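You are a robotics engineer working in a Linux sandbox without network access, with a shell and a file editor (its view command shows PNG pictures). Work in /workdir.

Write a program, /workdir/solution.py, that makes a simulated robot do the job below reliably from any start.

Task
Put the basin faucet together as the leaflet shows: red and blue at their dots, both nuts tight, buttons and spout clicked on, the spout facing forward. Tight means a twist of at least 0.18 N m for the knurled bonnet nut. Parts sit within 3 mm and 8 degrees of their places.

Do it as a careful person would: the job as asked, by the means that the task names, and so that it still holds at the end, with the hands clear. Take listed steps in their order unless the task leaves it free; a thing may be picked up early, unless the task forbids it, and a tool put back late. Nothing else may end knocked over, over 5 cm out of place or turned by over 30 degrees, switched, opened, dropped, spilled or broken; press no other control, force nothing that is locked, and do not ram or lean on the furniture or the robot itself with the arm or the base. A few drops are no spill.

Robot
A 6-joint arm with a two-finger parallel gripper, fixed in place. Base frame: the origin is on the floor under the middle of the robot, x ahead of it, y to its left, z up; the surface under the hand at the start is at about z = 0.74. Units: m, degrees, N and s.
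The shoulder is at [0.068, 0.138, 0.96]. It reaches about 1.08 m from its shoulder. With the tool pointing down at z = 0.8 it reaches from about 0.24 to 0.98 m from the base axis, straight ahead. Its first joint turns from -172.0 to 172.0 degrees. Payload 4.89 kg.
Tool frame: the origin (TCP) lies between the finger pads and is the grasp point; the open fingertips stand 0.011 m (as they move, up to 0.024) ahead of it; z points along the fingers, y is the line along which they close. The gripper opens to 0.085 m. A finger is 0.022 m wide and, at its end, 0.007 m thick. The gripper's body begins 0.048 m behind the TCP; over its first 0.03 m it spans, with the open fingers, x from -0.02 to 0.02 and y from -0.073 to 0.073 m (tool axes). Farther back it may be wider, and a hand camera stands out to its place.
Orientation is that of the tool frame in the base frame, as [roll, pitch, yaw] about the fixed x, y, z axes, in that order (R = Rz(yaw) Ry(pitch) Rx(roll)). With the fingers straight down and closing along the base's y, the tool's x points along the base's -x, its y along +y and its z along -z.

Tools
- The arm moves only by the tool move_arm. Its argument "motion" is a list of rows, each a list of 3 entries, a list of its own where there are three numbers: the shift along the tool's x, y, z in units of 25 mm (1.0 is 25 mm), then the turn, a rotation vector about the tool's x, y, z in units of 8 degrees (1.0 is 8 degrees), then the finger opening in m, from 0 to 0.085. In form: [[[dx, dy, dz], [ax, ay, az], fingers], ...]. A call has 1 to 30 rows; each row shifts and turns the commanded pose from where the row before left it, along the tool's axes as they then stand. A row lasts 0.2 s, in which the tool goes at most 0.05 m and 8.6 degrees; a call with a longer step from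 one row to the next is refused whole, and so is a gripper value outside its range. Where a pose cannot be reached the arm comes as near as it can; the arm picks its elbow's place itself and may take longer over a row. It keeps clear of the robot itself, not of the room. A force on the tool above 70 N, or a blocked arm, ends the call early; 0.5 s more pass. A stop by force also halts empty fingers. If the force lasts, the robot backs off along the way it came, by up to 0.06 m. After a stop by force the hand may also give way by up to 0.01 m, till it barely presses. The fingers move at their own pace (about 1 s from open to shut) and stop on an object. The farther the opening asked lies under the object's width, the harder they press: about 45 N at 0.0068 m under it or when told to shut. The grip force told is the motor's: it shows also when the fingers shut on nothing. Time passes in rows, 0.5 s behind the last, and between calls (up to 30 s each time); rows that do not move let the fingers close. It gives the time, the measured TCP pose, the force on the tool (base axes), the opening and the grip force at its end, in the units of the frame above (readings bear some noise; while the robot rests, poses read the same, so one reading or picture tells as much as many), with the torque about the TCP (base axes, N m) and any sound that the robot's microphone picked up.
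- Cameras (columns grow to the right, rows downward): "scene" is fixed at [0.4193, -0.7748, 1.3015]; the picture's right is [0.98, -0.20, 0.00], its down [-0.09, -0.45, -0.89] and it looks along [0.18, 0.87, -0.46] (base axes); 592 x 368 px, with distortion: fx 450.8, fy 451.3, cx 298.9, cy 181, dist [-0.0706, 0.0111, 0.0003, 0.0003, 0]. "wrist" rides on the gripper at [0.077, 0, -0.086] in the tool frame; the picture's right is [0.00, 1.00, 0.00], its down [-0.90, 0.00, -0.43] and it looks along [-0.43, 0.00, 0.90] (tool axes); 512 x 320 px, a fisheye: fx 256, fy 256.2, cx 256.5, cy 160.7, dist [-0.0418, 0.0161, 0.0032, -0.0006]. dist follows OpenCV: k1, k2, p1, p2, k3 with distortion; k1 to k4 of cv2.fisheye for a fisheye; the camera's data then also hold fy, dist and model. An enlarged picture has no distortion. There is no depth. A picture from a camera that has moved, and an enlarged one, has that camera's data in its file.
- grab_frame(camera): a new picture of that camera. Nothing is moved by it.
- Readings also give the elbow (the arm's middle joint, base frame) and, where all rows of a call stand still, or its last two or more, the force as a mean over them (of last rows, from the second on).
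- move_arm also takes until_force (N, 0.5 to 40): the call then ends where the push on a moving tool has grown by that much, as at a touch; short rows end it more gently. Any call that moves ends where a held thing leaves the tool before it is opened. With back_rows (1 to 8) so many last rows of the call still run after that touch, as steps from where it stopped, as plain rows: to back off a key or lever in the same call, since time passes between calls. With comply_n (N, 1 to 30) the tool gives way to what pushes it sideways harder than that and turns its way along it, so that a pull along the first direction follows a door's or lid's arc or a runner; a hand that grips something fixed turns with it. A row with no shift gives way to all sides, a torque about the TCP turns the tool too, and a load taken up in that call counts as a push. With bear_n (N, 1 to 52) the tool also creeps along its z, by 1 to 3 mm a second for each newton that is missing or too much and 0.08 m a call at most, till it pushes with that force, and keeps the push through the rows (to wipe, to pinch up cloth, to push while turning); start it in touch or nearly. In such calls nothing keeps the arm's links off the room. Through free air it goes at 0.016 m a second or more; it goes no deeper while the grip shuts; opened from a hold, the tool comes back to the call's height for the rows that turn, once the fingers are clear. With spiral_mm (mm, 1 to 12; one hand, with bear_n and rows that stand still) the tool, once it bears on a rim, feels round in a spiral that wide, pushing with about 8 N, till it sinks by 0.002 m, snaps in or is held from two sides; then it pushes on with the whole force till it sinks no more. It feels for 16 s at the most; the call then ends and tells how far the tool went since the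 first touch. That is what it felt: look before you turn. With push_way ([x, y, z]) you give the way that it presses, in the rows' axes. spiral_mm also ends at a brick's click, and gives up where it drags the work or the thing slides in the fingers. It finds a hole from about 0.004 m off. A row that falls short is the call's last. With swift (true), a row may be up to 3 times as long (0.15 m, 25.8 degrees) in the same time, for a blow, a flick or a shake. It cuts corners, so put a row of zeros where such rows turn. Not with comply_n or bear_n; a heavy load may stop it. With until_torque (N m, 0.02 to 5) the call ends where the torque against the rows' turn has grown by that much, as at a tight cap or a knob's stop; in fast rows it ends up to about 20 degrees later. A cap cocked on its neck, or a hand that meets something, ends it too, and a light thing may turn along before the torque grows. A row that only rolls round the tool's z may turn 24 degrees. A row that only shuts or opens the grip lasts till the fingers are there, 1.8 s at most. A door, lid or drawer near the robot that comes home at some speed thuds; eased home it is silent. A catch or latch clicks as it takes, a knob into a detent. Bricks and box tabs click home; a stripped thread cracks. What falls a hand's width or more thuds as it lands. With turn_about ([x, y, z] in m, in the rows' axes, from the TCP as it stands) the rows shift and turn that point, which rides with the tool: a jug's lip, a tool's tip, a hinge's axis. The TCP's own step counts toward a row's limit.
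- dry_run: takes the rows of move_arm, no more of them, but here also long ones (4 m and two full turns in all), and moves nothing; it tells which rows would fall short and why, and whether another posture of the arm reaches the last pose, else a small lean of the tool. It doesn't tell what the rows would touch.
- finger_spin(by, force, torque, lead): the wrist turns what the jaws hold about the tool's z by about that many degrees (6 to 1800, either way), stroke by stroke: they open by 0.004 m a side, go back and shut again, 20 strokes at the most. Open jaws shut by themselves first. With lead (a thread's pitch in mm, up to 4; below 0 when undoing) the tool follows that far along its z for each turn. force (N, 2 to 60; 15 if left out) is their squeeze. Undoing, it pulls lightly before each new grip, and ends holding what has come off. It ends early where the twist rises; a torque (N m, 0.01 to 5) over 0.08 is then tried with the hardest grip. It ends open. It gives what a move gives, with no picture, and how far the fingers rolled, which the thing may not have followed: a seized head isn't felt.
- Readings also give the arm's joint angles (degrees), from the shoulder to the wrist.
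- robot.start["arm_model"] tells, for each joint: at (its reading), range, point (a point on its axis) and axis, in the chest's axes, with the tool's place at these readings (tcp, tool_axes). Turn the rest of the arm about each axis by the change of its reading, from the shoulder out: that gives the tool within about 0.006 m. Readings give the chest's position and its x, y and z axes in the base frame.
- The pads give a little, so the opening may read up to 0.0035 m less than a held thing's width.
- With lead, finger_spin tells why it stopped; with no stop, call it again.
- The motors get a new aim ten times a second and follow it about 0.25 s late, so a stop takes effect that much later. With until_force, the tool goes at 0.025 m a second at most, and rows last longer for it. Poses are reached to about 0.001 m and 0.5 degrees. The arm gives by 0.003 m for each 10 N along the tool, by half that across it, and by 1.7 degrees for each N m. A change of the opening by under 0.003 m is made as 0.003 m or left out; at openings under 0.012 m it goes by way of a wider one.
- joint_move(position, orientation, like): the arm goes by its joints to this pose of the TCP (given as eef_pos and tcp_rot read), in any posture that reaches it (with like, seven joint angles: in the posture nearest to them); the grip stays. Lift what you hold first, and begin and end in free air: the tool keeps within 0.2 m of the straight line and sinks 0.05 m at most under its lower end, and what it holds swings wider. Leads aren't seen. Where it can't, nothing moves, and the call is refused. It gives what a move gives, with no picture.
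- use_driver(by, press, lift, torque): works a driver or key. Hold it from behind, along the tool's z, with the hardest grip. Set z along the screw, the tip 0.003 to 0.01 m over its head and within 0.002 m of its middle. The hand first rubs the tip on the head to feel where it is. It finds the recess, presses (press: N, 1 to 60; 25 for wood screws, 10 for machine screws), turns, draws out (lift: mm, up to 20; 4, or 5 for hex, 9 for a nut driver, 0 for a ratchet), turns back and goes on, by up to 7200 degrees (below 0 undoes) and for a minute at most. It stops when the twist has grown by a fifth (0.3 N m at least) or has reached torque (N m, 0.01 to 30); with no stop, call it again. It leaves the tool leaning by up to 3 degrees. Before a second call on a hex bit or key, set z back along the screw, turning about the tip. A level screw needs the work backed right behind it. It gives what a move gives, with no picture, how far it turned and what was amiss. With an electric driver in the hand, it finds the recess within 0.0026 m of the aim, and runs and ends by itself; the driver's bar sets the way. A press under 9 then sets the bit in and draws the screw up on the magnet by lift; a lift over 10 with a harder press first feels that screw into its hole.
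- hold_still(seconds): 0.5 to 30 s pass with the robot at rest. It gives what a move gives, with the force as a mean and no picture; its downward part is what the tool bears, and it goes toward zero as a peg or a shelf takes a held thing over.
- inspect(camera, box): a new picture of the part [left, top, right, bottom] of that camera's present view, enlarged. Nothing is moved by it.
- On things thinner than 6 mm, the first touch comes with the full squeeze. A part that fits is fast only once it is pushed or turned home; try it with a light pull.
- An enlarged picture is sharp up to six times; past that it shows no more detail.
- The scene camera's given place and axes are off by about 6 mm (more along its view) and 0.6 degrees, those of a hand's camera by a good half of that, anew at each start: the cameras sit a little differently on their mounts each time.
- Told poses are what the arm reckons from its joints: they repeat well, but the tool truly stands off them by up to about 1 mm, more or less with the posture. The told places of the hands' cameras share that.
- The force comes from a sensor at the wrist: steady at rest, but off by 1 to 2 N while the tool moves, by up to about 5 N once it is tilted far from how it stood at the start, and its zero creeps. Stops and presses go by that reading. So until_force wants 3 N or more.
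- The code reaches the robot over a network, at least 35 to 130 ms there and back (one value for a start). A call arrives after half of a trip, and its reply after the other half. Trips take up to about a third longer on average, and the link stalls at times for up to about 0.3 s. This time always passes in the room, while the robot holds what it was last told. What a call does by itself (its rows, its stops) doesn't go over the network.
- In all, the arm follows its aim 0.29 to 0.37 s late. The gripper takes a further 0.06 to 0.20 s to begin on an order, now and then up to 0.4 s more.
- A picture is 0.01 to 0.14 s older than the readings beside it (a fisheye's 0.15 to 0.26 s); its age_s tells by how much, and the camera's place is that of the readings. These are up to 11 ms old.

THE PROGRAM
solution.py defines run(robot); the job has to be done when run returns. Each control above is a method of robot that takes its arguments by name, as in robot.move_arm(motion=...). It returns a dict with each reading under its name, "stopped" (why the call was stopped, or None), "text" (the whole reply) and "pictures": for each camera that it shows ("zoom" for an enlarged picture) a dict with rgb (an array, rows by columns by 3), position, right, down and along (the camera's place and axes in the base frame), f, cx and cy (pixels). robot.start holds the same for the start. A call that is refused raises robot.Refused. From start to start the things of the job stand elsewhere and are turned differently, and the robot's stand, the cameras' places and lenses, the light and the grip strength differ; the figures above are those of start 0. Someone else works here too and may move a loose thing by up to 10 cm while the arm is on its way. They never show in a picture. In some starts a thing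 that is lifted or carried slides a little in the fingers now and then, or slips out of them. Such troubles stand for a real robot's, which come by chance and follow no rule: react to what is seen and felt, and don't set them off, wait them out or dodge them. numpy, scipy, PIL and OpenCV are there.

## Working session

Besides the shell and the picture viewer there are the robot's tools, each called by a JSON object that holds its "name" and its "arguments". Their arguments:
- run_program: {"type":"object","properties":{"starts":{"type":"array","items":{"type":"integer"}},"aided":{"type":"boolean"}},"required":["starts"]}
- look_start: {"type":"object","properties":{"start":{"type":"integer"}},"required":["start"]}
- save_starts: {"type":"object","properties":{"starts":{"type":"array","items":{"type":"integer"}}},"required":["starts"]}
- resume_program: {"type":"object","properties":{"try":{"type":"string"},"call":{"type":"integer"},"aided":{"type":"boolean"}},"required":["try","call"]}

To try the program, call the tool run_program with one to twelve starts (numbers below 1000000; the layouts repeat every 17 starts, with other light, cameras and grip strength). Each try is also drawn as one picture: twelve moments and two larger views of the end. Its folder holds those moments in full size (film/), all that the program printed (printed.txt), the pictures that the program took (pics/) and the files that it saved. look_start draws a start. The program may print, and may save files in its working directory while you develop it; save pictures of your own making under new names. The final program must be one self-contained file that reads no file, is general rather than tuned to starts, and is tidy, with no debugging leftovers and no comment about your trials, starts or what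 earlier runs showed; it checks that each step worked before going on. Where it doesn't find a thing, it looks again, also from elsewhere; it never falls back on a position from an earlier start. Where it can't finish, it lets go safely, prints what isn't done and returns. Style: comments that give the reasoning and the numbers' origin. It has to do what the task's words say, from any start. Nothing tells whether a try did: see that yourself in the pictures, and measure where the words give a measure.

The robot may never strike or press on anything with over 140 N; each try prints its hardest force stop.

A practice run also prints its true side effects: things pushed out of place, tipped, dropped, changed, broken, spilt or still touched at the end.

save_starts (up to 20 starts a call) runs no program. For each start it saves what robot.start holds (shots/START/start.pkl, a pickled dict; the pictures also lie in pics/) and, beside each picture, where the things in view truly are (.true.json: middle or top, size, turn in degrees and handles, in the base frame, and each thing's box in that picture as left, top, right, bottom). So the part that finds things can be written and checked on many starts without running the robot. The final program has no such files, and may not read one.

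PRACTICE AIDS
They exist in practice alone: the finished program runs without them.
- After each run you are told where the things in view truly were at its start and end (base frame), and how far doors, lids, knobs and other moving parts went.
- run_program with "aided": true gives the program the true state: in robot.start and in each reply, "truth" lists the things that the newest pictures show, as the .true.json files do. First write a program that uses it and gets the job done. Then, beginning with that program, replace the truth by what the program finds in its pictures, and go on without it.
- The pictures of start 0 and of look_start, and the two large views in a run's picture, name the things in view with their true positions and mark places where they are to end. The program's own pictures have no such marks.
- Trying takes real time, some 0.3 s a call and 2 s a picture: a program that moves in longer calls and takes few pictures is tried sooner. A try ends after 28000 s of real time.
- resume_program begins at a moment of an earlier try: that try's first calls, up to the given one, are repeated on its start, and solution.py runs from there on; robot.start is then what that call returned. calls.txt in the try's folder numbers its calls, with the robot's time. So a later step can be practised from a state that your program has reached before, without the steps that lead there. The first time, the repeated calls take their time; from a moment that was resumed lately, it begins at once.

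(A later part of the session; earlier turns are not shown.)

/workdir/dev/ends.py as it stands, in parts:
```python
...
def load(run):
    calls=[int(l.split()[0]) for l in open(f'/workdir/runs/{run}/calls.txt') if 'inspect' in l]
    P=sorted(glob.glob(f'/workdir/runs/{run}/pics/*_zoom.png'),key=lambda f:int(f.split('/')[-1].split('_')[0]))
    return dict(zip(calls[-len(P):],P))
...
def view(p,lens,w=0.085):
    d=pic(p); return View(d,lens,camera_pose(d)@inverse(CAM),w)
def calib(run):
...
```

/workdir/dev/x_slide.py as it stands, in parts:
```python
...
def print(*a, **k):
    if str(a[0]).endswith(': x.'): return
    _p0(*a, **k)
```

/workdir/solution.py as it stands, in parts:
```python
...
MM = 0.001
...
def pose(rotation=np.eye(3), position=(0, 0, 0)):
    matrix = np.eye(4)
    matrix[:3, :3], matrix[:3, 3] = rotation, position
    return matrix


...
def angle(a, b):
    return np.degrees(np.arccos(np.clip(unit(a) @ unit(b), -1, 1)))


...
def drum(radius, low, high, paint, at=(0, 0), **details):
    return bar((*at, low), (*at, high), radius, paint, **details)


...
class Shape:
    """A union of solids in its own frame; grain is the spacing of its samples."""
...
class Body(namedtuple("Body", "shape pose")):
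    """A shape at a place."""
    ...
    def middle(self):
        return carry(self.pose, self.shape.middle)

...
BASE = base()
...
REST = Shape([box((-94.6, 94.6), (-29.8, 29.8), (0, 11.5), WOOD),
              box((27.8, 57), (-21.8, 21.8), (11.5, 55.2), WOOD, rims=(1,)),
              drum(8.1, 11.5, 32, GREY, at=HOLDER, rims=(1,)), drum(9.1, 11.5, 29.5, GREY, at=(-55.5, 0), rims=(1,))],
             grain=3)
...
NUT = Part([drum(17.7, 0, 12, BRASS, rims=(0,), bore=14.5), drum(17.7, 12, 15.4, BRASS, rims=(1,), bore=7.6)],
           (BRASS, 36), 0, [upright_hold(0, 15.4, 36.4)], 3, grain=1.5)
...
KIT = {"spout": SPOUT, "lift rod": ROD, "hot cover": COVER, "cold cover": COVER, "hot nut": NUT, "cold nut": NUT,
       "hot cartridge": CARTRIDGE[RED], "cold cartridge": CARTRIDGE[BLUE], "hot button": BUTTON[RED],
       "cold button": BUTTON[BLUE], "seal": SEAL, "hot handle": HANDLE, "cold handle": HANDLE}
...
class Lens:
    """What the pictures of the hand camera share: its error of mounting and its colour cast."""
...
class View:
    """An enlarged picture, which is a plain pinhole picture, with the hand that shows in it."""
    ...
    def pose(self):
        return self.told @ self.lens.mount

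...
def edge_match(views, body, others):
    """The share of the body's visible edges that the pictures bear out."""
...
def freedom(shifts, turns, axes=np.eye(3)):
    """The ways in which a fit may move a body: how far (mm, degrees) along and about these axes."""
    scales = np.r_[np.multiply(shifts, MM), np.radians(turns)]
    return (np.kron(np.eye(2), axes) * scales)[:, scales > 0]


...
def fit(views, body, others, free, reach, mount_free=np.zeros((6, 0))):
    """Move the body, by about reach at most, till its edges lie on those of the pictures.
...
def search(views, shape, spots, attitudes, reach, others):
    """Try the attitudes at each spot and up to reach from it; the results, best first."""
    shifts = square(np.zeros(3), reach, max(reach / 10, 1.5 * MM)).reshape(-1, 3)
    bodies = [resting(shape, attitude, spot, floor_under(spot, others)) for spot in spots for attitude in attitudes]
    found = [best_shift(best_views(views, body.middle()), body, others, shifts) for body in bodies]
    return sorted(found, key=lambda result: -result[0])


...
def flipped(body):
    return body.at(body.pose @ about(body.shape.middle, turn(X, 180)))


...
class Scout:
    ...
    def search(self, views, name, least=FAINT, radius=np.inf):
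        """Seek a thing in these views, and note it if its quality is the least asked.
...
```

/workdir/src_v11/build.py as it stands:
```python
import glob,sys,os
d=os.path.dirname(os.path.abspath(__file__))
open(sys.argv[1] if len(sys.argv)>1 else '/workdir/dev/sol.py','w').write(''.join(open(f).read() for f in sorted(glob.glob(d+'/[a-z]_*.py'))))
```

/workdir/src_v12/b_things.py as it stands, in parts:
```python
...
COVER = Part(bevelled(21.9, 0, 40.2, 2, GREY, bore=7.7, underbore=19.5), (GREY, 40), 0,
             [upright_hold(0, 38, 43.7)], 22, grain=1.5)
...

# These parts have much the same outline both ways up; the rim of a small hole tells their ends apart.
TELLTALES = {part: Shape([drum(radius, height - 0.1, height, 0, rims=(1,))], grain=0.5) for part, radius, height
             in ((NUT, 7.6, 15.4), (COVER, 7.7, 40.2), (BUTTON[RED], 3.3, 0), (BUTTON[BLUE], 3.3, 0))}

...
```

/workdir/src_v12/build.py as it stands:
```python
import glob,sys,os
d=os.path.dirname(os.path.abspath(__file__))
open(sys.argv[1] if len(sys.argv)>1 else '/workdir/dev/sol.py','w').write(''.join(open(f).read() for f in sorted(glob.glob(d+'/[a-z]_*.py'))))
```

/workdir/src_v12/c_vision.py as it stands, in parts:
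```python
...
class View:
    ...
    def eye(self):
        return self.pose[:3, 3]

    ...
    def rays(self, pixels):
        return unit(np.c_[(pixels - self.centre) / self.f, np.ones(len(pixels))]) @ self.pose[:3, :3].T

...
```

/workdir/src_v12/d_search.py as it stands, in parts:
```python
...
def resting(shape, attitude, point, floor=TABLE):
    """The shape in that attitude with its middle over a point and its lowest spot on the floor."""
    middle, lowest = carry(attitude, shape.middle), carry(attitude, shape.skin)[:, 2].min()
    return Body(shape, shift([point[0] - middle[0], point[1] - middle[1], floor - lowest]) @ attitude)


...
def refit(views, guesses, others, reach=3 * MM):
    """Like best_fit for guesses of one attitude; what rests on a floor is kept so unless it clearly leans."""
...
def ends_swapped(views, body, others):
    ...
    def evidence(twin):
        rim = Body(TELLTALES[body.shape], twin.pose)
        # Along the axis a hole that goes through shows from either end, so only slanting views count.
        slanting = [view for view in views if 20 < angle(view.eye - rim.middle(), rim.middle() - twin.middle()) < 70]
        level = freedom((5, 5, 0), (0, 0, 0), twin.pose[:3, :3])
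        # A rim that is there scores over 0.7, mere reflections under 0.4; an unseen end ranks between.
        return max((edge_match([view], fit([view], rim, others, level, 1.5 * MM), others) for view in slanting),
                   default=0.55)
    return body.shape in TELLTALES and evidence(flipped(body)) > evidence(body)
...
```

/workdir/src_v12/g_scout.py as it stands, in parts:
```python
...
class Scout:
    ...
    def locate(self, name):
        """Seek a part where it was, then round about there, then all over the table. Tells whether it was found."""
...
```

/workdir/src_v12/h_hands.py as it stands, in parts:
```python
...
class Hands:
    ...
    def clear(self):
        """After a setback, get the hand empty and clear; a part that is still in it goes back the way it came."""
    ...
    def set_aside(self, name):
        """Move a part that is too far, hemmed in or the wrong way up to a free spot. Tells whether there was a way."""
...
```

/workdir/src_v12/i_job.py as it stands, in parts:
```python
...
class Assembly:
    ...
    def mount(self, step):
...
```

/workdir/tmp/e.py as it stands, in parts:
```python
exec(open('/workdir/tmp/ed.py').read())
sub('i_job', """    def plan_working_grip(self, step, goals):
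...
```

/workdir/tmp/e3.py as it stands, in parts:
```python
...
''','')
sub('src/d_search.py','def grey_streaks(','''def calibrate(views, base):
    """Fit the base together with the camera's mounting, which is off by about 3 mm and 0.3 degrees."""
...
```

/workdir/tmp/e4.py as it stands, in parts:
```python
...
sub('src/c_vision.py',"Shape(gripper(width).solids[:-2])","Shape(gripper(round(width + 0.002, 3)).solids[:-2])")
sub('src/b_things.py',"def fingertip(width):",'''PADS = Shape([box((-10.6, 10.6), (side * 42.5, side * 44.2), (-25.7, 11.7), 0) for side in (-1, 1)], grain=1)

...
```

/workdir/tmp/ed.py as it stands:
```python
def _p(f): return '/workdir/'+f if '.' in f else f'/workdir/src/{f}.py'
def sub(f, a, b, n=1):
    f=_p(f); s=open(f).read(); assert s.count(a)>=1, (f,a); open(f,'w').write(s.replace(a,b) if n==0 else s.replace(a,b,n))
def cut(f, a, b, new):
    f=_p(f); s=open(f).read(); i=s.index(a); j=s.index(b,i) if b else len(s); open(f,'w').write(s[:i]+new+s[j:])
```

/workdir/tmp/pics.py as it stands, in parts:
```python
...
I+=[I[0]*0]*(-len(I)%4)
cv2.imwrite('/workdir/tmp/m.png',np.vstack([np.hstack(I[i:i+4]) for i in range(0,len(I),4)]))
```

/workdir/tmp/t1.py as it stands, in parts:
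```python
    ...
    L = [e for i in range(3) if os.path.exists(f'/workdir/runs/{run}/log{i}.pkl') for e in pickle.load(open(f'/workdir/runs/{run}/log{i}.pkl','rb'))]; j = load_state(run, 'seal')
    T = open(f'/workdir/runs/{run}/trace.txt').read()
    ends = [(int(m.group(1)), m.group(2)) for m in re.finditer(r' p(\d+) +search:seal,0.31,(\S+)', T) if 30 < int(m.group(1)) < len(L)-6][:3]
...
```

```bash
cd /workdir && grep -l "nut: it slipped" runs/*/printed.txt | tr '\n' ' '; echo; echo; grep -c "set_aside.*nut" runs/*/printed.txt | grep -v ":0"; echo; grep -c "set_aside.*cover" runs/*/printed.txt | grep -v ":0"; echo;  grep -c "set_aside.*button" runs/*/printed.txt | grep -v ":0"; cat dev/tail.py | head -70
```

```text
runs/023_start21/printed.txt runs/063_start313/printed.txt runs/080_start371/printed.txt 

runs/021_start7/printed.txt:1
runs/022_start1/printed.txt:1
runs/022_start12/printed.txt:1
runs/022_start7/printed.txt:1
runs/023_start19/printed.txt:21
runs/023_start21/printed.txt:18
runs/023_start22/printed.txt:24
runs/023_start23/printed.txt:24
runs/023_start35/printed.txt:1

runs/022_start0/printed.txt:1
runs/022_start1/printed.txt:1
runs/023_start17/printed.txt:1
runs/023_start35/printed.txt:1

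runs/022_start1/printed.txt:1
runs/023_start35/printed.txt:1


# ---- development tail
import pickle, time, traceback, os
np.set_printoptions(precision=2, suppress=True, linewidth=200)
_LOG, _TRUTH, _CTX, _JOB, _CALLS = [], {}, [], [], [0]
_NAMES = {id(v): k.split()[-1] for k, v in KIT.items()} | {id(BASE): 'base', id(REST): 'rest'}
def _fmt(x):
    if isinstance(x, Body):
        s = f"<{_NAMES.get(id(x.shape))} {(x.middle()-[0,0,TABLE])*1e3} up{x.pose[2,2]:.2f} yaw{heading(x.pose[:3,0]):.0f}"
        T = [t for n, L in _TRUTH.items() for t in L if {'cartridge':'cartridge','rod':'rod','rest':'rest','spout':'faucet spout'}.get(_NAMES.get(id(x.shape)), _NAMES.get(id(x.shape), '?')) in n]
        if T: s += f" err{min((((carry(x.pose, np.array([0.0485, 0, 0.052])) if x.shape is SPOUT else x.middle())-t['centre'])*1e3 for t in T), key=np.linalg.norm).round(1)}"
        return s + ">"
    if isinstance(x, Plan): return f"Plan({x.cost:.2f} w{x.grip.opening} {'work' if x.grip.working else 'other'} {untwist(x.grip.pose)[:3]*1e3} z{x.grip.pose[:3,2]})"
    if isinstance(x, Step): return x.name
    if isinstance(x, (float, np.floating)): return f"{x:.3g}"
    if isinstance(x, tuple) and len(x) == 2: return f"({_fmt(x[0])},{_fmt(x[1])})"
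    if isinstance(x, (str, bool, int, np.bool_)): return str(x)
    return ''
def _trace(owner, name, after=None, quiet=False):
    f = getattr(owner, name) if owner else globals()[name]
    def g(*a, **k):
        _CTX.append(name + ':' + ','.join(filter(None, map(_fmt, a)))[:40]); t0 = time.process_time(); n0 = len(_LOG)
        try: r = f(*a, **k)
        finally: label = _CTX.pop()
        arm = _JOB[0].arm
        if not quiet: print(f"{arm.reply['time_s']:6.1f} #{_CALLS[0]} p{len(_LOG)} {' '*len(_CTX)}{label} -> {_fmt(r)} {after(_JOB[0], *a) if after else ''}", flush=True)
        return r
    setattr(owner, name, g) if owner else globals().__setitem__(name, g)
def _state(j, *a):
    arm = j.arm; s = f"F{arm.force} w{arm.width} g{arm.reply['finger_force']} {'CLICKED' * arm.clicked} {(arm.reply['stopped'] or '')[8:50]}"
    if arm.held and 'base' in j.world.things: s = f"held@{carry(inverse(j.world.things['base'].pose), (arm.tool @ arm.held.pose)[:3,3])*1e3} " + s
    else: s = f"tip {(arm.tool[2,3]-TABLE-fingertip(arm.width))*1e3:.1f} " + s
    return s
def _held(j, *a):
    h = j.arm.held
    return f"{untwist(h.pose)[:3]*1e3} axis{h.pose[:3,2]*57.3} {_fmt(h.at(j.arm.tool @ h.pose))}"
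_trace(Scout, 'find_base', lambda j, *a: f"{untwist(j.world.things['base'].pose)[[0,1,5]]*[1e3,1e3,57.3]} mount {untwist(j.scout.lens.mount)*1e3}")
_trace(Scout, 'search', lambda j, s, v, n, *a: _fmt(j.world.things.get(n)))
_trace(Scout, 'confirm', lambda j, s, n: _fmt(j.world.things.get(n)))
_trace(Hands, 'plan'); _trace(Hands, 'close_on', _held); _trace(Hands, 'check_held', _held); _trace(Hands, 'set_aside'); _trace(Hands, 'let_go', quiet=True)
_trace(Arm, 'feel', _state); _trace(Arm, 'bear', _state); _trace(Arm, 'unload', _state)
for _n in ('refit', 'find_spout', 'base_guess'): _trace(None, _n, quiet=_n == 'refit')
_bf = best_fit
def best_fit(*a, **k):
    r = _bf(*a, **k)
    c = [x.split(':')[0] for x in _CTX]
    if c and (c[-1] in ('close_on', 'inspect', 'check_held') or c[-2:] == ['confirm', 'refit']): print('            fit', c[-1], _fmt(r))
    return r
_trace(Assembly, 'inspect', lambda j, s, st, *a: f"{untwist(inverse(j.seat(st)) @ j.world.things[st.name].pose)*[1e3,1e3,1e3,57.3,57.3,57.3] if st.name in j.world.things else None}")
_trace(Assembly, 'screw_down', _state); _trace(Hands, 'clear', quiet=True)
_pic = Arm.picture
def _picture(self, *a):
    z = _pic(self, *a); j = _JOB[0]
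    _LOG.append(dict(z, rgb=cv2.imencode('.png', z['rgb'], [cv2.IMWRITE_PNG_COMPRESSION, 3])[1], tool=self.tool, w=round(self.width, 3), ctx=list(_CTX), truth={k: list(v) for k, v in _TRUTH.items()}, t=self.reply['time_s'],
                     things={k: b.pose for k, b in j.world.things.items()}, held=self.held and self.held.pose, lens=j.scout.lens and (j.scout.lens.mount, j.scout.lens.green)))
    return z
Arm.picture = _picture
class _Robot:
    def __init__(s, r): s.r, s.start, s.Refused = r, r.start, r.Refused
    def __getattr__(s, n):
        def call(**k):
            r = getattr(s.r, n)(**k); _CALLS[0] += 1
            new = {}
            for t in r.get('truth') or []: new.setdefault(t['name'], []).append(t)
            if n == 'inspect':
                for k_, L in new.items():
                    old = [o for o in _TRUTH.get(k_, []) if all(np.linalg.norm(np.subtract(o['centre'], t['centre'])) > 0.03 for t in L)]
                    _TRUTH[k_] = L + old[:3]
            if n == 'finger_spin': print('            spin', r['eef_pos'], r.get('fingers rolled'), r['stopped'], r.get('heard'))
```

```bash
cd /workdir && ls runs | tr '\n' ' ' | cut -c1-3500; echo; ls runs/023_start19 | head; export OMP_NUM_THREADS=1 OPENBLAS_NUM_THREADS=1
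(for r in 063_start313 023_start19 023_start21 022_start1 021_start7; do timeout 60 python3 dev/ends2.py $r; done > tmp/e_a.txt 2>&1 &
for r in 023_start22 023_start23 023_start35 022_start12 022_start7; do timeout 60 python3 dev/ends2.py $r; done > tmp/e_b.txt 2>&1; wait); cat tmp/e_a.txt tmp/e_b.txt | grep -v "0.00 0.00" | cut -c1-150| awk '{k=$1; if(c[k]++<7) print}'
```

```text
002_start1 003_start3 005_start0 005_start1 005_start10 005_start11 005_start12 005_start2 005_start4 005_start5 005_start6 005_start7 005_start8 005_start9 006_start7 007_start7 008_start7 009_start7 010_start7 011_start24 012_start41 013_start41 014_start41 015_start41 016_start41 017_start41 018_start41 019_start102 019_start103 019_start104 019_start105 019_start106 019_start107 019_start108 019_start109 019_start110 020_start111 020_start112 020_start113 020_start114 020_start115 020_start116 020_start117 020_start118 020_start120 020_start123 021_start7 022_start0 022_start1 022_start12 022_start7 023_start17 023_start19 023_start20 023_start21 023_start22 023_start23 023_start35 023_start46 024_start170 024_start171 024_start172 024_start173 024_start174 024_start175 024_start176 024_start177 024_start178 025_start179 025_start180 025_start181 025_start182 025_start183 025_start184 025_start185 025_start186 026_start25 026_start29 026_start31 026_start39 027_start29 028_start29 029_start25 030_start25 031_start25 032_start25 033_start194 033_start195 033_start196 033_start197 034_start197 035_start197 036_start197 037_start197 038_start197 039_start205 039_start207 039_start208 039_start212 039_start213 039_start214 039_start215 039_start216 040_start212 041_start212 042_start207 042_start208 042_start213 042_start214 042_start215 042_start216 042_start217 042_start218 043_start219 043_start220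 043_start221 043_start222 043_start223 043_start226 043_start227 043_start228 044_start227 045_start236 045_start237 045_start238 045_start240 045_start243 045_start244 045_start245 045_start257 046_start255 046_start256 046_start258 046_start259 046_start262 046_start263 046_start264 046_start265 046_start266 046_start267 046_start268 046_start270 047_start238 048_start272 048_start273 048_start275 048_start276 048_start279 048_start280 048_start281 048_start282 048_start283 048_start284 048_start285 048_start287 049_start275 050_start275 051_start275 052_start290 052_start291 052_start292 052_start293 052_start294 052_start295 052_start296 052_start297 052_start298 052_start299 052_start300 052_start301 053_start298 054_start298 055_start298 056_start298 057_start298 058_start291 058_start298 058_start302 058_start303 058_start304 058_start305 059_start291 059_start298 059_start302 059_start304 059_start307 060_start291 061_start298 062_start291 063_start308 063_start309 063_start310 063_start311 063_start312 063_start313 063_start314 063_start315 063_start316 063_start317 063_start318 063_start319 064_start309 065_start309 065_start326 066_start325 066_start331 066_start335 066_start336 067_start331 068_start325 069_start337 069_start338 069_start339 069_start340 069_start341 069_start342 069_start343 069_start344 069_start345 069_start346 069_start347 069_start348 070_start342 072_start342 073_start342 074_start342 075_start342 076_start342 076_start349 076_start350 076_start351 076_start352 076_start353 076_start354 076_start355 076_start356 076_start357 076_start358 076_start359 077_start342 078_start342 079_start360 079_start361 079_start362 079_start363 079_start364 079_start365 080_start366 080_start367 080_start368 080_start369 080_start370 080_start371 080_start372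 080_start373 080_start374 080_start375 080_start376 080_start377 

calls.txt
film.png
log.pkl
printed.txt
solution.py
state_cold_cartridge.pkl
state_hot_cartridge.pkl
state_hot_nut.pkl
063_start313 162 165 0.9  46: 0.84 0.07 0.07 0.32 |   5: 0.85 0.07 0.07 0.30
063_start313 224 227 0.94  46: 0.89 0.05 0.05 0.28 |   5: 0.87 0.06 0.05 0.30
063_start313 271 274 0.83  46: 0.88 0.04 0.24 0.32 |   5: 0.84 0.07 0.06 0.30
063_start313 290 293 0.84  46: 0.89 0.05 0.23 0.28 |   4: 0.88 0.03 0.03 0.27
063_start313 320 323 0.9  46: 0.89 0.02 0.02 0.33 |   4: 0.88 0.11 0.11 0.33
Traceback (most recent call last):
  File "/workdir/dev/ends2.py", line 6, in <module>
    lens,base=calib(run); P=load(run); others=[base]; cs=sorted(P)
              ~~~~~^^^^^
  File "/workdir/dev/ends.py", line 19, in calib
    n=next(i for i,p in enumerate(P) if json.load(open(p[:-4]+'.json'))['f']>300)
StopIteration
Traceback (most recent call last):
  File "/workdir/dev/ends2.py", line 6, in <module>
    lens,base=calib(run); P=load(run); others=[base]; cs=sorted(P)
              ~~~~~^^^^^
  File "/workdir/dev/ends.py", line 19, in calib
    n=next(i for i,p in enumerate(P) if json.load(open(p[:-4]+'.json'))['f']>300)
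StopIteration
Traceback (most recent call last):
  File "/workdir/dev/ends2.py", line 6, in <module>
    lens,base=calib(run); P=load(run); others=[base]; cs=sorted(P)
              ~~~~~^^^^^
  File "/workdir/dev/ends.py", line 19, in calib
    n=next(i for i,p in enumerate(P) if json.load(open(p[:-4]+'.json'))['f']>300)
StopIteration
Traceback (most recent call last):
  File "/workdir/dev/ends2.py", line 6, in <module>
    lens,base=calib(run); P=load(run); others=[base]; cs=sorted(P)
              ~~~~~^^^^^
StopIteration
Traceback (most recent call last):
StopIteration
Traceback (most recent call last):
StopIteration
Traceback (most recent call last):
StopIteration
```

```bash
cd /workdir && grep -E "confirm:.*(nut|cover|button).* True <(nut|cover|button).*up(-|0\.[0-8])" runs/*/printed.txt | sed 's/err.*//' | awk '{k=$1; if(c[k]++<4) print}' | cut -c1-190; sed -n 70,100p dev/tail.py; cat dev/lib0.py | head -40
```

```text
            if n == 'finger_spin': print('            spin', r['eef_pos'], r.get('fingers rolled'), r['stopped'], r.get('heard'))
            elif r.get('heard') or (r.get('stopped') and 'as much as was asked' not in r['stopped']): print('            !!', n, r.get('heard'), r['stopped'])
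            return r
        return call
_mount = Assembly.mount
def _dump(self, name):
    w = self.world
    pickle.dump(dict(last_seen=dict(w.last_seen), things={k: b.pose for k, b in w.things.items()}, mounted=set(w.mounted), table={k: (v.astype(np.float32) if v.dtype == float else v) for k, v in w.table.__dict__.items()}, lens=(self.scout.lens.mount, self.scout.lens.green), start=self.arm.robot.start, call=_CALLS[0]),
                open(f"state_{name.replace(' ', '_')}.pkl", 'wb'))
def _mount2(self, step):
    _dump(self, step.name)
    print(f"==== {step.name} #{_CALLS[0]} cpu {time.process_time():.0f}")
    return _mount(self, step)
Assembly.mount = _mount2
_init = Assembly.__init__
def _init2(self, robot): _JOB.append(self); _init(self, robot)
Assembly.__init__ = _init2
def _shape(n): return {'base': BASE, 'rest': REST}.get(n) or KIT[n]
def _load(j, S):
    w = j.world; w.things = {k: Body(_shape(k), p) for k, p in S['things'].items()}; w.mounted = S['mounted']; w.last_seen = S.get('last_seen', {})
    w.table = Table.__new__(Table); w.table.__dict__ = S['table']; j.scout.lens = Lens(S['lens'][1]); j.scout.lens.mount = S['lens'][0]
_run = run
import builtins
_SAID = []; _OUT = open('trace.txt', 'w')
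def print(*a, **k):
    t = ' '.join(map(str, a))
    if (t.startswith('The ') and not t.endswith('is on.')) or t.startswith('Stopped') or t.startswith('Traceback'): _SAID.append(t[-110:])
    _OUT.write(t + '\n'); _OUT.flush()
    if 'nowhere' in t and sum('nowhere' in s for s in _SAID) > _NOWHERE and not t.startswith('Trace'): raise RuntimeError('lost') from None
_NOWHERE = 2
def run(robot):
import numpy as np, cv2
from scipy.spatial.transform import Rotation as Rot
def rv(v): return Rot.from_rotvec(v).as_matrix()
def rz(a): return rv([0,0,np.radians(a)])
DOWN=np.diag([-1.,1,-1])
def unit(v): v=np.asarray(v,float); return v/np.linalg.norm(v)
class Arm:
    def __init__(s,robot):
        s.r=robot; s.take(robot.start); s.open=s.last['grip_width'] if s.last['grip_width']<0.085 else 0.085
    def take(s,r):
        s.last=r; s.p=np.array(r['eef_pos']); s.R=Rot.from_euler('xyz',r['tcp_rot'],degrees=True).as_matrix(); return r
    def rows(s,p,R,op,step=0.04,ang=8,p0=None,R0=None):
        p0=s.p if p0 is None else p0; R0=s.R if R0 is None else R0
        w=Rot.from_matrix(R0.T@R).as_rotvec(); d=np.array(p)-p0
        n=int(max(1,np.ceil(np.linalg.norm(d)/step),np.ceil(np.degrees(np.linalg.norm(w))/ang)))
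        return [[list((R0@rv(w*i/n)).T@d/n/0.025),list(np.degrees(w)/n/8),op] for i in range(n)]
    def go(s,p,R=None,op=None,step=0.04,ang=8,say=False,**k):
        R=s.R if R is None else R
        if op is not None: s.open=op
        rows=s.rows(p,R,s.open,step,ang)
        for i in range(0,len(rows),30):
            r=s.take(s.r.move_arm(motion=rows[i:i+30],**k))
        if say or r['stopped']: print('go',np.round(p,4),'err mm',np.round((s.p-p)*1e3,1),'deg',np.round(np.degrees(Rot.from_matrix(R.T@s.R).as_rotvec()),2),'F',r['ft_force'],'T',r['wrist_torque'],'w',r['grip_width'],r['finger_force'],'t',r['time_s'],r['stopped'])
        return r
    def grip(s,op):
        s.open=op; r=s.take(s.r.move_arm(motion=[[[0,0,0],[0,0,0],op]]))
        print('grip',op,r['grip_width'],r['finger_force'],r['ft_force'],r['time_s']); return r
CAMP=np.array([0.077,0,-0.086]); CAMA=unit([-0.431,0,0.902])
def view_pose(target,dist,yaw,lean=0):
    "tool pose with the camera looking at target; lean 0: fingers straight down"
    R=rz(yaw)@DOWN@rv([0,np.radians(lean),0])
    return np.array(target)-R@(CAMP+CAMA*dist),R
def fish_px(pic,P):
    d=np.array(P)-pic['position']; x,y,z=d@pic['right'],d@pic['down'],d@pic['along']
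    r=np.hypot(x,y); th=np.arctan2(r,z); k=pic['dist']
    td=th*(1+k[0]*th**2+k[1]*th**4+k[2]*th**6+k[3]*th**8)
    return pic['cx']+pic['f']*td*x/r, pic['cy']+pic['fy']*td*y/r
import pickle
class Kin:
    def __init__(s,start):
```

```bash
cd /workdir && grep -E "confirm:.*(nut|cover|button).* True <(nut|cover|button).*up(-|0\.[0-8])" runs/*/trace.txt | sed 's/err.*//' | awk -F: '{k=$1 substr($3,1,9); if(c[k]++<3) print}' | sed 's/  */ /g; s/runs.//; s/trace.txt//' | cut -c1-150 | head -90
```

```text
026_start25/: 836.0 #328 p84 confirm:hot cover -> True <cover [ 46.56 670.12 20.1 ] up-1.00 yaw-0 
033_start194/: 506.9 #250 p72 confirm:hot cover -> True <cover [722.52 153.42 20.1 ] up-1.00 yaw-0 
033_start194/: 577.8 #284 p80 confirm:hot cover -> True <cover [787.37 121.55 21.04] up0.00 yaw90 
033_start194/: 882.9 #432 p118 confirm:hot button -> True <button [286.41 805.76 8.4 ] up0.03 yaw140 
033_start194/: 912.1 #450 p124 confirm:hot button -> True <button [286.44 805.67 8.76] up-0.01 yaw142 
033_start194/: 942.7 #468 p130 confirm:hot button -> True <button [286.44 805.86 8.32] up-0.03 yaw143 
033_start195/: 623.5 #312 p86 confirm:hot cover -> True <cover [ 23.89 654.31 20.1 ] up-1.00 yaw-0 
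033_start195/: 689.5 #346 p94 confirm:hot cover -> True <cover [ 16.47 667.53 21.53] up-0.00 yaw-149 
033_start195/: 928.3 #463 p124 confirm:hot button -> True <button [-79.8 465.43 9.56] up-0.18 yaw163 
033_start195/: 959.0 #481 p130 confirm:hot button -> True <button [-80.37 465.28 9.9 ] up-0.23 yaw170 
033_start195/: 990.0 #499 p136 confirm:hot button -> True <button [-79.66 465.47 9.65] up-0.16 yaw165 
033_start196/: 853.0 #433 p125 confirm:hot cover -> True <cover [-136.35 505.51 21.25] up-0.02 yaw155 
033_start196/:1156.7 #581 p163 confirm:hot button -> True <button [-95.74 685.9 8.94] up-0.02 yaw42 
033_start196/:1185.9 #599 p169 confirm:hot button -> True <button [-95.83 685.94 8.88] up0.00 yaw41 
033_start196/:1215.6 #617 p175 confirm:hot button -> True <button [-95.89 685.9 8.65] up0.00 yaw41 
042_start218/: 838.1 #301 p77 confirm:cold cover -> True <cover [575.42 284.14 20.1 ] up-1.00 yaw0 
042_start218/: 913.6 #332 p85 confirm:cold cover -> True <cover [525.55 190.48 21.9 ] up0.00 yaw30 
045_start238/: 908.1 #324 p81 confirm:cold cover -> True <cover [ 717.26 -125.58 20.1 ] up-1.00 yaw-0 
045_start238/: 977.3 #355 p89 confirm:cold cover -> True <cover [ 623. -101.35 20.29] up0.01 yaw61 
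048_start273/: 900.1 #359 p93 confirm:cold cover -> True <cover [834.21 362.56 21.9 ] up0.00 yaw49 
048_start281/: 839.4 #316 p79 confirm:cold cover -> True <cover [476.82 456.18 20.1 ] up-1.00 yaw0 
048_start281/: 903.2 #347 p87 confirm:cold cover -> True <cover [400.67 475.37 21.9 ] up0.00 yaw-0 
048_start287/: 780.0 #294 p75 confirm:cold cover -> True <cover [853.26 183.96 18.99] up-1.00 yaw0 
048_start287/: 847.5 #325 p83 confirm:cold cover -> True <cover [796.04 -26.2 21.9 ] up0.00 yaw0 
066_start325/: 285.0 #128 p40 confirm:hot cover -> True <cover [359.62 578.71 51.27] up-0.09 yaw-109 
066_start325/: 445.9 #187 p58 confirm:hot cover -> True <cover [404.49 545.12 20.1 ] up-1.00 yaw-0 
066_start325/: 537.5 #221 p66 confirm:hot cover -> True <cover [117.06 599.96 21.9 ] up0.00 yaw60 
066_start331/: 273.1 #129 p40 confirm:hot cover -> True <cover [351.18 690.82 20.1 ] up-1.00 yaw-0 
066_start331/: 371.8 #163 p48 confirm:hot cover -> True <cover [353.68 420.99 21.9 ] up0.00 yaw-120 
066_start331/: 662.1 #295 p80 confirm:hot nut -> True <nut [378.36 690.36 17.7 ] up0.00 yaw10 
066_start331/: 801.6 #354 p97 confirm:hot nut -> True <nut [378.54 687.64 17.7 ] up0.00 yaw-2 
066_start331/: 881.0 #380 p103 confirm:hot nut -> True <nut [349.38 681.7 17.7 ] up-0.00 yaw170 
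066_start335/: 382.4 #185 p59 confirm:hot cover -> True <cover [549.06 752.27 21.9 ] up0.00 yaw22 
066_start335/: 668.0 #317 p91 confirm:hot nut -> True <nut [406.71 698.73 7.7 ] up-1.00 yaw0 
066_start335/: 719.5 #343 p98 confirm:hot nut -> True <nut [407.61 699.31 7.7 ] up-1.00 yaw0 
066_start335/:1281.6 #606 p164 confirm:cold cover -> True <cover [460.49 613.48 21.9 ] up0.00 yaw106 
066_start336/: 278.4 #128 p40 confirm:hot cover -> True <cover [324.82 668.37 33.4 ] up0.00 yaw-41 
066_start336/: 360.4 #154 p46 confirm:hot cover -> True <cover [319.58 685.35 21.9 ] up-0.00 yaw-32 
066_start336/: 525.6 #213 p63 confirm:hot cover -> True <cover [252.93 783.06 21.9 ] up0.00 yaw-64 
067_start331/: 993.8 #430 p8 confirm:hot nut -> True <nut [359.13 690.49 17.7 ] up0.00 yaw-3>
067_start331/:1135.8 #481 p23 confirm:hot nut -> True <nut [359. 690.61 17.7 ] up0.00 yaw-3>
079_start361/:1401.4 #565 p143 confirm:hot cover -> True <cover [288.02 775.04 21.9 ] up0.00 yaw-88 
```

```bash
cd /workdir && cat > dev/ends3.py <<'EOF'
import sys,re,pickle; sys.path.insert(0,'/workdir')
from solution import *
def ring(r,h): return Shape([drum(r,h-0.1,h,0,rims=(1,))],grain=0.5)
def sh(n): return {'base':BASE,'rest':REST}.get(n) or KIT[n]
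def ev(views,shape,twin,others):
    rim=Body(shape,twin.pose); level = freedom((5, 5, 0), (0, 0, 0), twin.pose[:3, :3])
    return ' '.join(f"{edge_match([v], fit([v], rim, others, level, 1.5 * MM), others):.2f}" if 20 < angle(v.eye - rim.middle(), rim.middle() - twin.middle()) < 70 else '-' for v in views)
for run in sys.argv[1:]:
    L=pickle.load(open(f'/workdir/runs/{run}/log.pkl','rb'))
    for l in open(f'/workdir/runs/{run}/trace.txt'):
        m=re.search(r' p(\d+) +confirm:(\w+ (nut|cover)) -> True.*up(-|0\.[0-8])',l)
        if not m: continue
        p,name=int(m[1]),m[2]
        if p>=len(L): continue
        e=L[p]; lens=Lens(e['lens'][1]); lens.mount=e['lens'][0]
        if name not in e['things']: continue
        body=Body(KIT[name],e['things'][name]); others=[Body(sh(n),q) for n,q in e['things'].items() if n!=name]
        V=[View(dict(x,rgb=cv2.imdecode(x['rgb'],1)),lens,x['tool'],x['w']) for x in L[p-6:p]]
        print(run,p,name,'up',body.pose[2,2].round(2))
        for s in ([ring(7.6,15.4),ring(14.5,0)] if body.shape is NUT else [ring(7.7,40.2)]):
            print('     as is',ev(V,s,body,others),'| flipped',ev(V,s,flipped(body),others))
EOF
python3 dev/ends3.py 066_start335 066_start331 066_start325 048_start281 048_start287 045_start238 042_start218 033_start194 033_start195 026_start25 2>&1 | tail -80
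```

```text
Traceback (most recent call last):
  File "/workdir/dev/ends3.py", line 9, in <module>
    L=pickle.load(open(f'/workdir/runs/{run}/log.pkl','rb'))
                  ~~~~^^^^^^^^^^^^^^^^^^^^^^^^^^^^^^^^^^^^^
FileNotFoundError: [Errno 2] No such file or directory: '/workdir/runs/066_start335/log.pkl'
```

```bash
cd /workdir && for r in 066_start335 066_start331 066_start325 048_start281 048_start287 045_start238 042_start218 033_start194 033_start195 026_start25; do echo $r $(ls runs/$r | grep -v state_ | tr '\n' ' ') $(ls runs/$r/pics 2>/dev/null| wc -l); done; sed -n 100,125p dev/tail.py
```

```text
066_start335 calls.txt film film.png log0.pkl log1.pkl log2.pkl pics printed.txt solution.py trace.txt 344
066_start331 calls.txt film film.png log0.pkl log1.pkl log2.pkl pics printed.txt solution.py trace.txt 412
066_start325 calls.txt film film.png log0.pkl log1.pkl pics printed.txt solution.py trace.txt 308
048_start281 calls.txt film film.png log0.pkl log1.pkl log2.pkl pics printed.txt solution.py trace.txt 372
048_start287 calls.txt film film.png log0.pkl log1.pkl log2.pkl pics printed.txt solution.py trace.txt 356
045_start238 calls.txt film film.png log0.pkl log1.pkl pics printed.txt solution.py trace.txt 306
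042_start218 calls.txt film film.png log0.pkl log1.pkl log2.pkl pics printed.txt solution.py trace.txt 360
033_start194 calls.txt film film.png log0.pkl log1.pkl log2.pkl pics printed.txt solution.py trace.txt 406
033_start195 calls.txt film film.png log0.pkl log1.pkl log2.pkl pics printed.txt solution.py trace.txt 392
026_start25 calls.txt film film.png log0.pkl log1.pkl pics printed.txt solution.py trace.txt 248
def run(robot):
    r = _Robot(robot)
    try:
        if not _STATE and not _HOOK: _run(r)
        else:
            S = pickle.load(open(_STATE, 'rb')) if _STATE else None
            j = Assembly.__new__(Assembly)
            if S:
                now = r.start; r.start = S['start']; j.__init__(r); j.arm.note(now, resync=True); j.arm.opening = min(j.arm.width, 0.085); _load(j, S); _CALLS[0] = S['call']
            else: j.__init__(r); j.scout.open_up()
            if _HOOK: _HOOK(j)
            else:
                for step in j.steps():
                    if step.name not in j.world.mounted: j.mount(step)
    except Exception: print('Traceback ' + traceback.format_exc()[-1500:])
    for i in range(0, len(_LOG), 80): pickle.dump(_LOG[i:i+80], open(f'log{i//80}.pkl', 'wb'))
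    builtins.print('; '.join(_SAID)[-600:])
    builtins.print(f"END mounted {len(_JOB[0].world.mounted)} t {_JOB[0].arm.reply['time_s']} calls {_CALLS[0]} pics {len(_LOG)} cpu {time.process_time():.0f}")
_HOOK = _STATE = None
```

```bash
cd /workdir && sed -i "s#L=pickle.load(open(f'/workdir/runs/{run}/log.pkl','rb'))#import glob; L=sum((pickle.load(open(f,'rb')) for f in sorted(glob.glob(f'/workdir/runs/{run}/log?.pkl'))),[])#" dev/ends3.py && python3 dev/ends3.py 066_start335 066_start331 066_start325 048_start281 048_start287 045_start238 042_start218 033_start194 033_start195 026_start25 2>&1 | tail -80
```

```text
066_start335 59 hot cover up 0.0
     as is 0.73 - - - 0.72 0.67 | flipped - - - 0.35 - -
066_start335 91 hot nut up -1.0
     as is - - - - - - | flipped 0.47 - 0.48 - 0.49 0.49
     as is 0.57 - 0.54 - 0.50 0.53 | flipped - - - - - -
066_start335 98 hot nut up -1.0
     as is - - - - - - | flipped 0.48 - 0.43 - 0.43 0.53
     as is 0.55 - 0.55 - 0.55 0.52 | flipped - - - - - -
066_start335 164 cold cover up 0.0
     as is - - 0.70 - - - | flipped - - - - - 0.20
066_start331 40 hot cover up -1.0
     as is - - - - - - | flipped - 0.38 - 0.35 0.25 0.26
066_start331 48 hot cover up 0.0
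     as is - - - - - - | flipped - 0.15 0.19 0.14 - -
066_start331 80 hot nut up 0.0
     as is - 0.03 - - 0.04 0.02 | flipped - - - - - -
     as is - - - - - - | flipped - 0.17 - - 0.17 0.18
066_start331 97 hot nut up 0.0
     as is - - - - 0.18 0.08 | flipped - - - - - -
     as is - - - - - - | flipped - - - - 0.22 0.14
066_start331 103 hot nut up -0.0
     as is 0.10 - - 0.09 - - | flipped - - - - - 0.00
     as is - - - - - 0.00 | flipped 0.20 - - 0.22 - -
066_start331 109 hot nut up 0.0
     as is - - - - 0.77 0.77 | flipped - - - - - -
     as is - - - - - - | flipped - - - - 0.22 0.14
066_start325 40 hot cover up -0.09
     as is - - - - - - | flipped - 0.23 0.11 0.20 - -
066_start325 58 hot cover up -1.0
     as is - - - - - - | flipped 0.44 - 0.37 0.41 - 0.26
066_start325 66 hot cover up 0.0
     as is - - 0.77 - - - | flipped - - - - - 0.29
048_start281 79 cold cover up -1.0
     as is - - - - - - | flipped 0.32 - 0.29 0.30 - 0.28
048_start281 87 cold cover up 0.0
     as is 0.80 - 0.73 0.79 - - | flipped - - - - - -
048_start287 75 cold cover up -1.0
     as is - - - - - - | flipped - 0.35 - 0.37 0.40 0.38
048_start287 83 cold cover up 0.0
     as is - 0.58 0.62 0.59 - - | flipped - - - - - -
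045_start238 81 cold cover up -1.0
     as is - - - - - - | flipped 0.40 - 0.33 0.38 - 0.35
045_start238 89 cold cover up 0.01
     as is 0.72 - - 0.73 - - | flipped - - - - - -
042_start218 77 cold cover up -1.0
     as is - - - - - - | flipped 0.33 - 0.44 0.28 - 0.34
042_start218 85 cold cover up 0.0
     as is - - - - - - | flipped - 0.24 - - 0.26 -
033_start194 72 hot cover up -1.0
     as is - - - - - - | flipped - 0.29 0.25 - 0.37 0.34
033_start194 80 hot cover up 0.0
     as is - - 0.66 - - - | flipped 0.33 - - 0.21 - -
033_start195 86 hot cover up -1.0
     as is - - - - - - | flipped - 0.39 - 0.32 0.32 0.33
033_start195 94 hot cover up -0.0
     as is - 0.71 - 0.71 - - | flipped - - - - - -
026_start25 84 hot cover up -1.0
     as is - - - - - - | flipped - 0.46 0.00 0.00 0.34 -
```

```bash
cd /workdir && cat > dev/ends4.py <<'EOF'
import sys,re,pickle,glob; sys.path.insert(0,'/workdir'); sys.path.insert(0,'/workdir/dev')
from ends import *
def ring(r,h): return Shape([drum(r,h-0.1,h,0,rims=(1,))],grain=0.5)
def sh(n): return {'base':BASE,'rest':REST}.get(n) or KIT[n]
def ev(views,shape,twin,others):
    rim=Body(shape,twin.pose); level = freedom((5, 5, 0), (0, 0, 0), twin.pose[:3, :3])
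    return ' '.join(f"{edge_match([v], fit([v], rim, others, level, 1.5 * MM), others):.2f}" for v in views)
run='066_start335'
L=sum((pickle.load(open(f,'rb')) for f in sorted(glob.glob(f'/workdir/runs/{run}/log?.pkl'))),[])
I=[]; sets=[]
for p in (91,98):
    name='hot nut'; e=L[p]; lens=Lens(e['lens'][1]); lens.mount=e['lens'][0]
    body=Body(KIT[name],e['things'][name]); others=[Body(sh(n),q) for n,q in e['things'].items() if n!=name]
    V=[View(dict(x,rgb=cv2.imdecode(x['rgb'],1)),lens,x['tool'],x['w']) for x in L[p-6:p]]
    I.append(np.hstack([cv2.resize(cv2.imdecode(x['rgb'],1)[...,::-1],(300,300)) for x in L[p-6:p-2]])); sets.append((V,body,others))
cv2.imwrite('/workdir/tmp/m.png',np.vstack(I))
run='080_start371'; lens,base=calib(run); P=load(run); others=[base]
for cs in ((235,238),(279,282),(195,198)):
    V=[view(P[c],lens) for c in cs]
    v=V[1]; r=v.rays(np.array([v.size/2]))[0]; spot=v.eye+r*(0.748-v.eye[2])/r[2]
    sets.append((V,flipped(refit(V,[resting(NUT,np.eye(4),spot)],others,4*MM)[1]),others))
for r,h in ((14.5,0),(14.75,0),(15,0),(14.5,1.4),(14.75,1.4),(15,1.4),(16,0),(16.2,0)):
    print(r,h,' | '.join(ev(V,ring(r,h),b,o) for V,b,o in sets))
EOF
python3 dev/ends4.py
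```

```text
14.5 0 0.57 0.57 0.54 0.59 0.50 0.53 | 0.55 0.56 0.55 0.55 0.55 0.52 | 0.88 0.83 | 0.74 0.68 | 0.35 0.23
14.75 0 0.52 0.70 0.52 0.67 0.52 0.53 | 0.54 0.54 0.53 0.71 0.58 0.54 | 0.73 0.73 | 0.76 0.65 | 0.32 0.25
15 0 0.53 0.72 0.52 0.72 0.54 0.54 | 0.52 0.59 0.52 0.72 0.59 0.58 | 0.69 0.63 | 0.74 0.72 | 0.30 0.25
14.5 1.4 0.57 0.57 0.49 0.58 0.55 0.55 | 0.53 0.56 0.58 0.56 0.55 0.52 | 0.86 0.79 | 0.72 0.70 | 0.42 0.23
14.75 1.4 0.52 0.67 0.52 0.68 0.55 0.53 | 0.55 0.50 0.56 0.69 0.52 0.51 | 0.81 0.79 | 0.74 0.67 | 0.44 0.25
15 1.4 0.49 0.72 0.52 0.71 0.57 0.54 | 0.53 0.63 0.51 0.73 0.54 0.51 | 0.65 0.63 | 0.76 0.70 | 0.44 0.25
16 0 0.46 0.59 0.46 0.66 0.61 0.55 | 0.50 0.61 0.49 0.62 0.47 0.60 | 0.91 0.71 | 0.62 0.63 | 0.46 0.23
16.2 0 0.47 0.60 0.45 0.64 0.55 0.52 | 0.52 0.61 0.52 0.58 0.57 0.57 | 0.87 0.77 | 0.57 0.61 | 0.46 0.40
```

View /workdir/tmp/m.png

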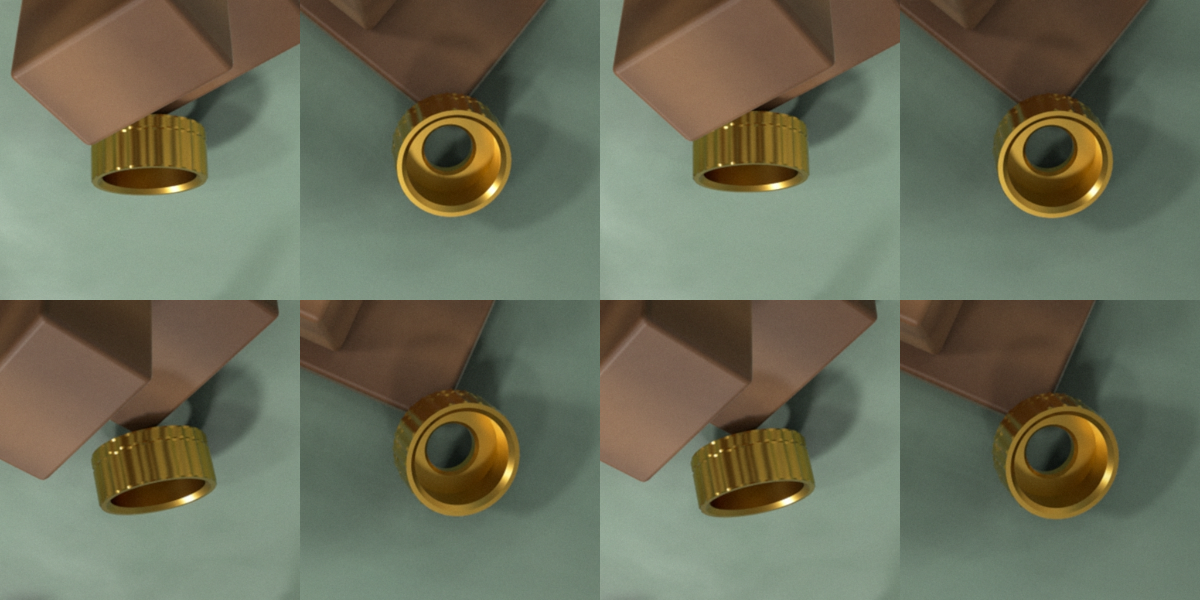

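```bash
cd /workdir && cat > tmp/e6.py <<'EOF'
exec(open('/workdir/tmp/ed.py').read())
sub('b_things','''# These parts have much the same outline both ways up; the rim of a small hole tells their ends apart.
TELLTALES = {part: Shape([drum(radius, height - 0.1, height, 0, rims=(1,))], grain=0.5) for part, radius, height
             in ((NUT, 7.6, 15.4), (COVER''','''# These parts have much the same outline both ways up; the rim of a hole tells their ends apart.
# The nut is so shallow that its small hole shows from both ends, so there it is the threaded one.
TELLTALES = {part: Shape([drum(radius, height - 0.1, height, 0, rims=(1,))], grain=0.5) for part, radius, height
             in ((NUT, 14.5, 0), (COVER''')
sub('d_search','''        # A rim that is there scores over 0.7, mere reflections under 0.4; an unseen end ranks between.
''','''        # A rim that is there scores about 0.7, mere reflections up to 0.45, or
        # 0.35 on the nut's dull brass; an unseen end ranks between.
''')
sub('d_search','''default=0.55)''','''default=0.45 if body.shape is NUT else 0.55)''')
EOF
python3 tmp/e6.py; cat dev/x_drop.py; echo ------; cat dev/x_slide.py; echo -----; cat dev/mk.sh
```

```text
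def _HOOK(j):
    arm, w, h = j.arm, j.world, j.hands
    rnd = np.random.default_rng(int(abs(arm.robot.start['pictures']['wrist']['cx']*1e3)))
    steps = {s.name: s for s in j.steps()}
    for name in _DROPS:
        print(f"==== {name} #{_CALLS[0]}"); _dump(j, name)
        part = KIT[name]
        try:
            j.scout.locate(name)
            plan = upright(w.things[name]) and h.plan(name, working_grips(part), j.seats(steps[name]))
            if not plan: print('skip', name); continue
            h.close_on(name, plan.grip); h.lift(True)
            spot = w.free_spot(name, arm.tool[:3, 3])
            b = arm.kinematics.polar(spot)[1]
            travel(arm, w.room(), shift(spot + rnd.uniform(0.07, 0.13) * Z) @ tool_attitude(b + rnd.uniform(-60, 60), -rnd.uniform(20, 55)))
            arm.held = None; arm.grip(plan.grip.opening)
        except Setback as e:
            print('prep failed', name, e)
        w.last_seen[name] = arm.fingertips(); log = []
        for k in range(6):
            try:
                h.clear(name)
                j.scout.locate(name); log.append(f"{w.things[name].pose[2,2]:.1f}")
                print('truth', [(t.get('turn'), t.get('size'), {k: v for k, v in t.items() if k not in ('name','centre','turn','size','box')}) for n, L in _TRUTH.items() for t in L if np.linalg.norm(w.things[name].middle() - t['centre']) < 0.02])
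                if upright(w.things[name]) and h.plan(name, working_grips(part), j.seats(steps[name])): log.append('ok'); break
                if part is ROD and h.plan(name, other_grips(part, [w.things[name].pose, j.seat(steps[name])]), j.seats(steps[name])): j.mount(steps[name]); log.append('ok'); break
                h.set_aside(name)
            except Setback as e:
                print('setback', name, e); log.append(str(e)[:14]); w.last_seen[name] = arm.fingertips()
                if 'nowhere' in str(e): break
        print('The', name, *log)
_DROPS = ['hot cartridge', 'hot nut', 'cold nut', 'hot cover', 'hot handle', 'cold handle', 'hot button', 'cold button', 'seal', 'lift rod']
------
_DONE = set(); _RND = []
def _rnd(j):
    if not _RND: _RND.append(np.random.default_rng(int(abs(j.arm.robot.start['pictures']['wrist']['cx']*1e3))))
    return _RND[0]
_MODE = {}
_co = Hands.close_on
def _co2(self, name, grip):
    _co(self, name, grip); j = _JOB[0]; arm = self.arm; kind = name.split()[-1]
    if name not in _MODE:
        _MODE[name] = _rnd(j).choice(['slide', 'drop'])
        if _MODE[name] == 'slide':
            s = _rnd(j).uniform(0.35, 1) * dict(cartridge=11, nut=10, cover=13, handle=5, button=5, seal=4, spout=4, rod=12)[kind]
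            o = arm.opening; held, arm.held = arm.held, None
            arm.grip(grip.opening); arm.follow([shift(s*MM*Z) @ arm.aim]*2, steer=False); arm.grip(o); arm.held = held
            print('INJECT slide', name, s)
Hands.close_on = _co2
_wd = Assembly.work_down
def _wd2(self, step):
    arm, h = self.arm, self.hands; kind = step.name.split()[-1]
    if _MODE.get(step.name) == 'drop' and step.name not in _DONE:
        _DONE.add(step.name); r = _rnd(self)
        low = dict(cartridge=52, nut=80, cover=60, handle=90, button=97, seal=62, spout=55, rod=45)[kind]
        z = r.uniform(low, step.heights.clear); now = h.held_pose(); yaw = r.uniform(12, 45) * -np.sign(arm.angles()[5]) * (kind in ('cartridge', 'handle'))
        to = shift((z - height_of(now))*MM*Z) @ arm.aim @ turn(Z, yaw)
        arm.feel(to, 4, 2*MM); arm.held = None; arm.grip(h.grip.opening)
        print('INJECT drop', step.name, z, yaw)
        raise Setback('x')
    return _wd(self, step)
Assembly.work_down = _wd2
_p0 = print
def print(*a, **k):
    if str(a[0]).endswith(': x.'): return
    _p0(*a, **k)
-----
#!/bin/bash
# mk.sh [extra.py] : dev build with tail
cd /workdir; python3 src/build.py; cat dev/sol.py dev/tail.py $1 > solution.py; python3 -m py_compile solution.py && python3 -m pyflakes dev/sol.py 2>/dev/null; wc -l dev/sol.py
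```

```bash
cd /workdir && CX=$(python3 -c "import json;print(json.load(open('runs/080_start371/pics/000_scene.json'))['position'][0])") && cat > dev/x_flip.py <<EOF
def _HOOK(j):
    arm, w, h = j.arm, j.world, j.hands
    steps = j.steps()
    if abs(arm.robot.start['pictures']['scene']['position'][0] - $CX) < 2e-4:
        for s in steps[:3]: j.mount(s)
        return
    name, log, goal = 'hot nut', [], -1
    for k in range(8):
        try:
            h.clear(); j.scout.locate(name); up = w.things[name].pose[2, 2]; log.append(f"{up:.1f}")
            if up * goal > 0.95:
                if goal == 1: break
                goal = 1
            if goal < 0: w.things[name] = flipped(w.things[name])
            if not h.set_aside(name): log.append('noway'); break
        except Setback as e: log.append(str(e)[:25])
    print('The', name, *log)
EOF
dev/mk.sh dev/x_flip.py
```

```text
2175 dev/sol.py
```

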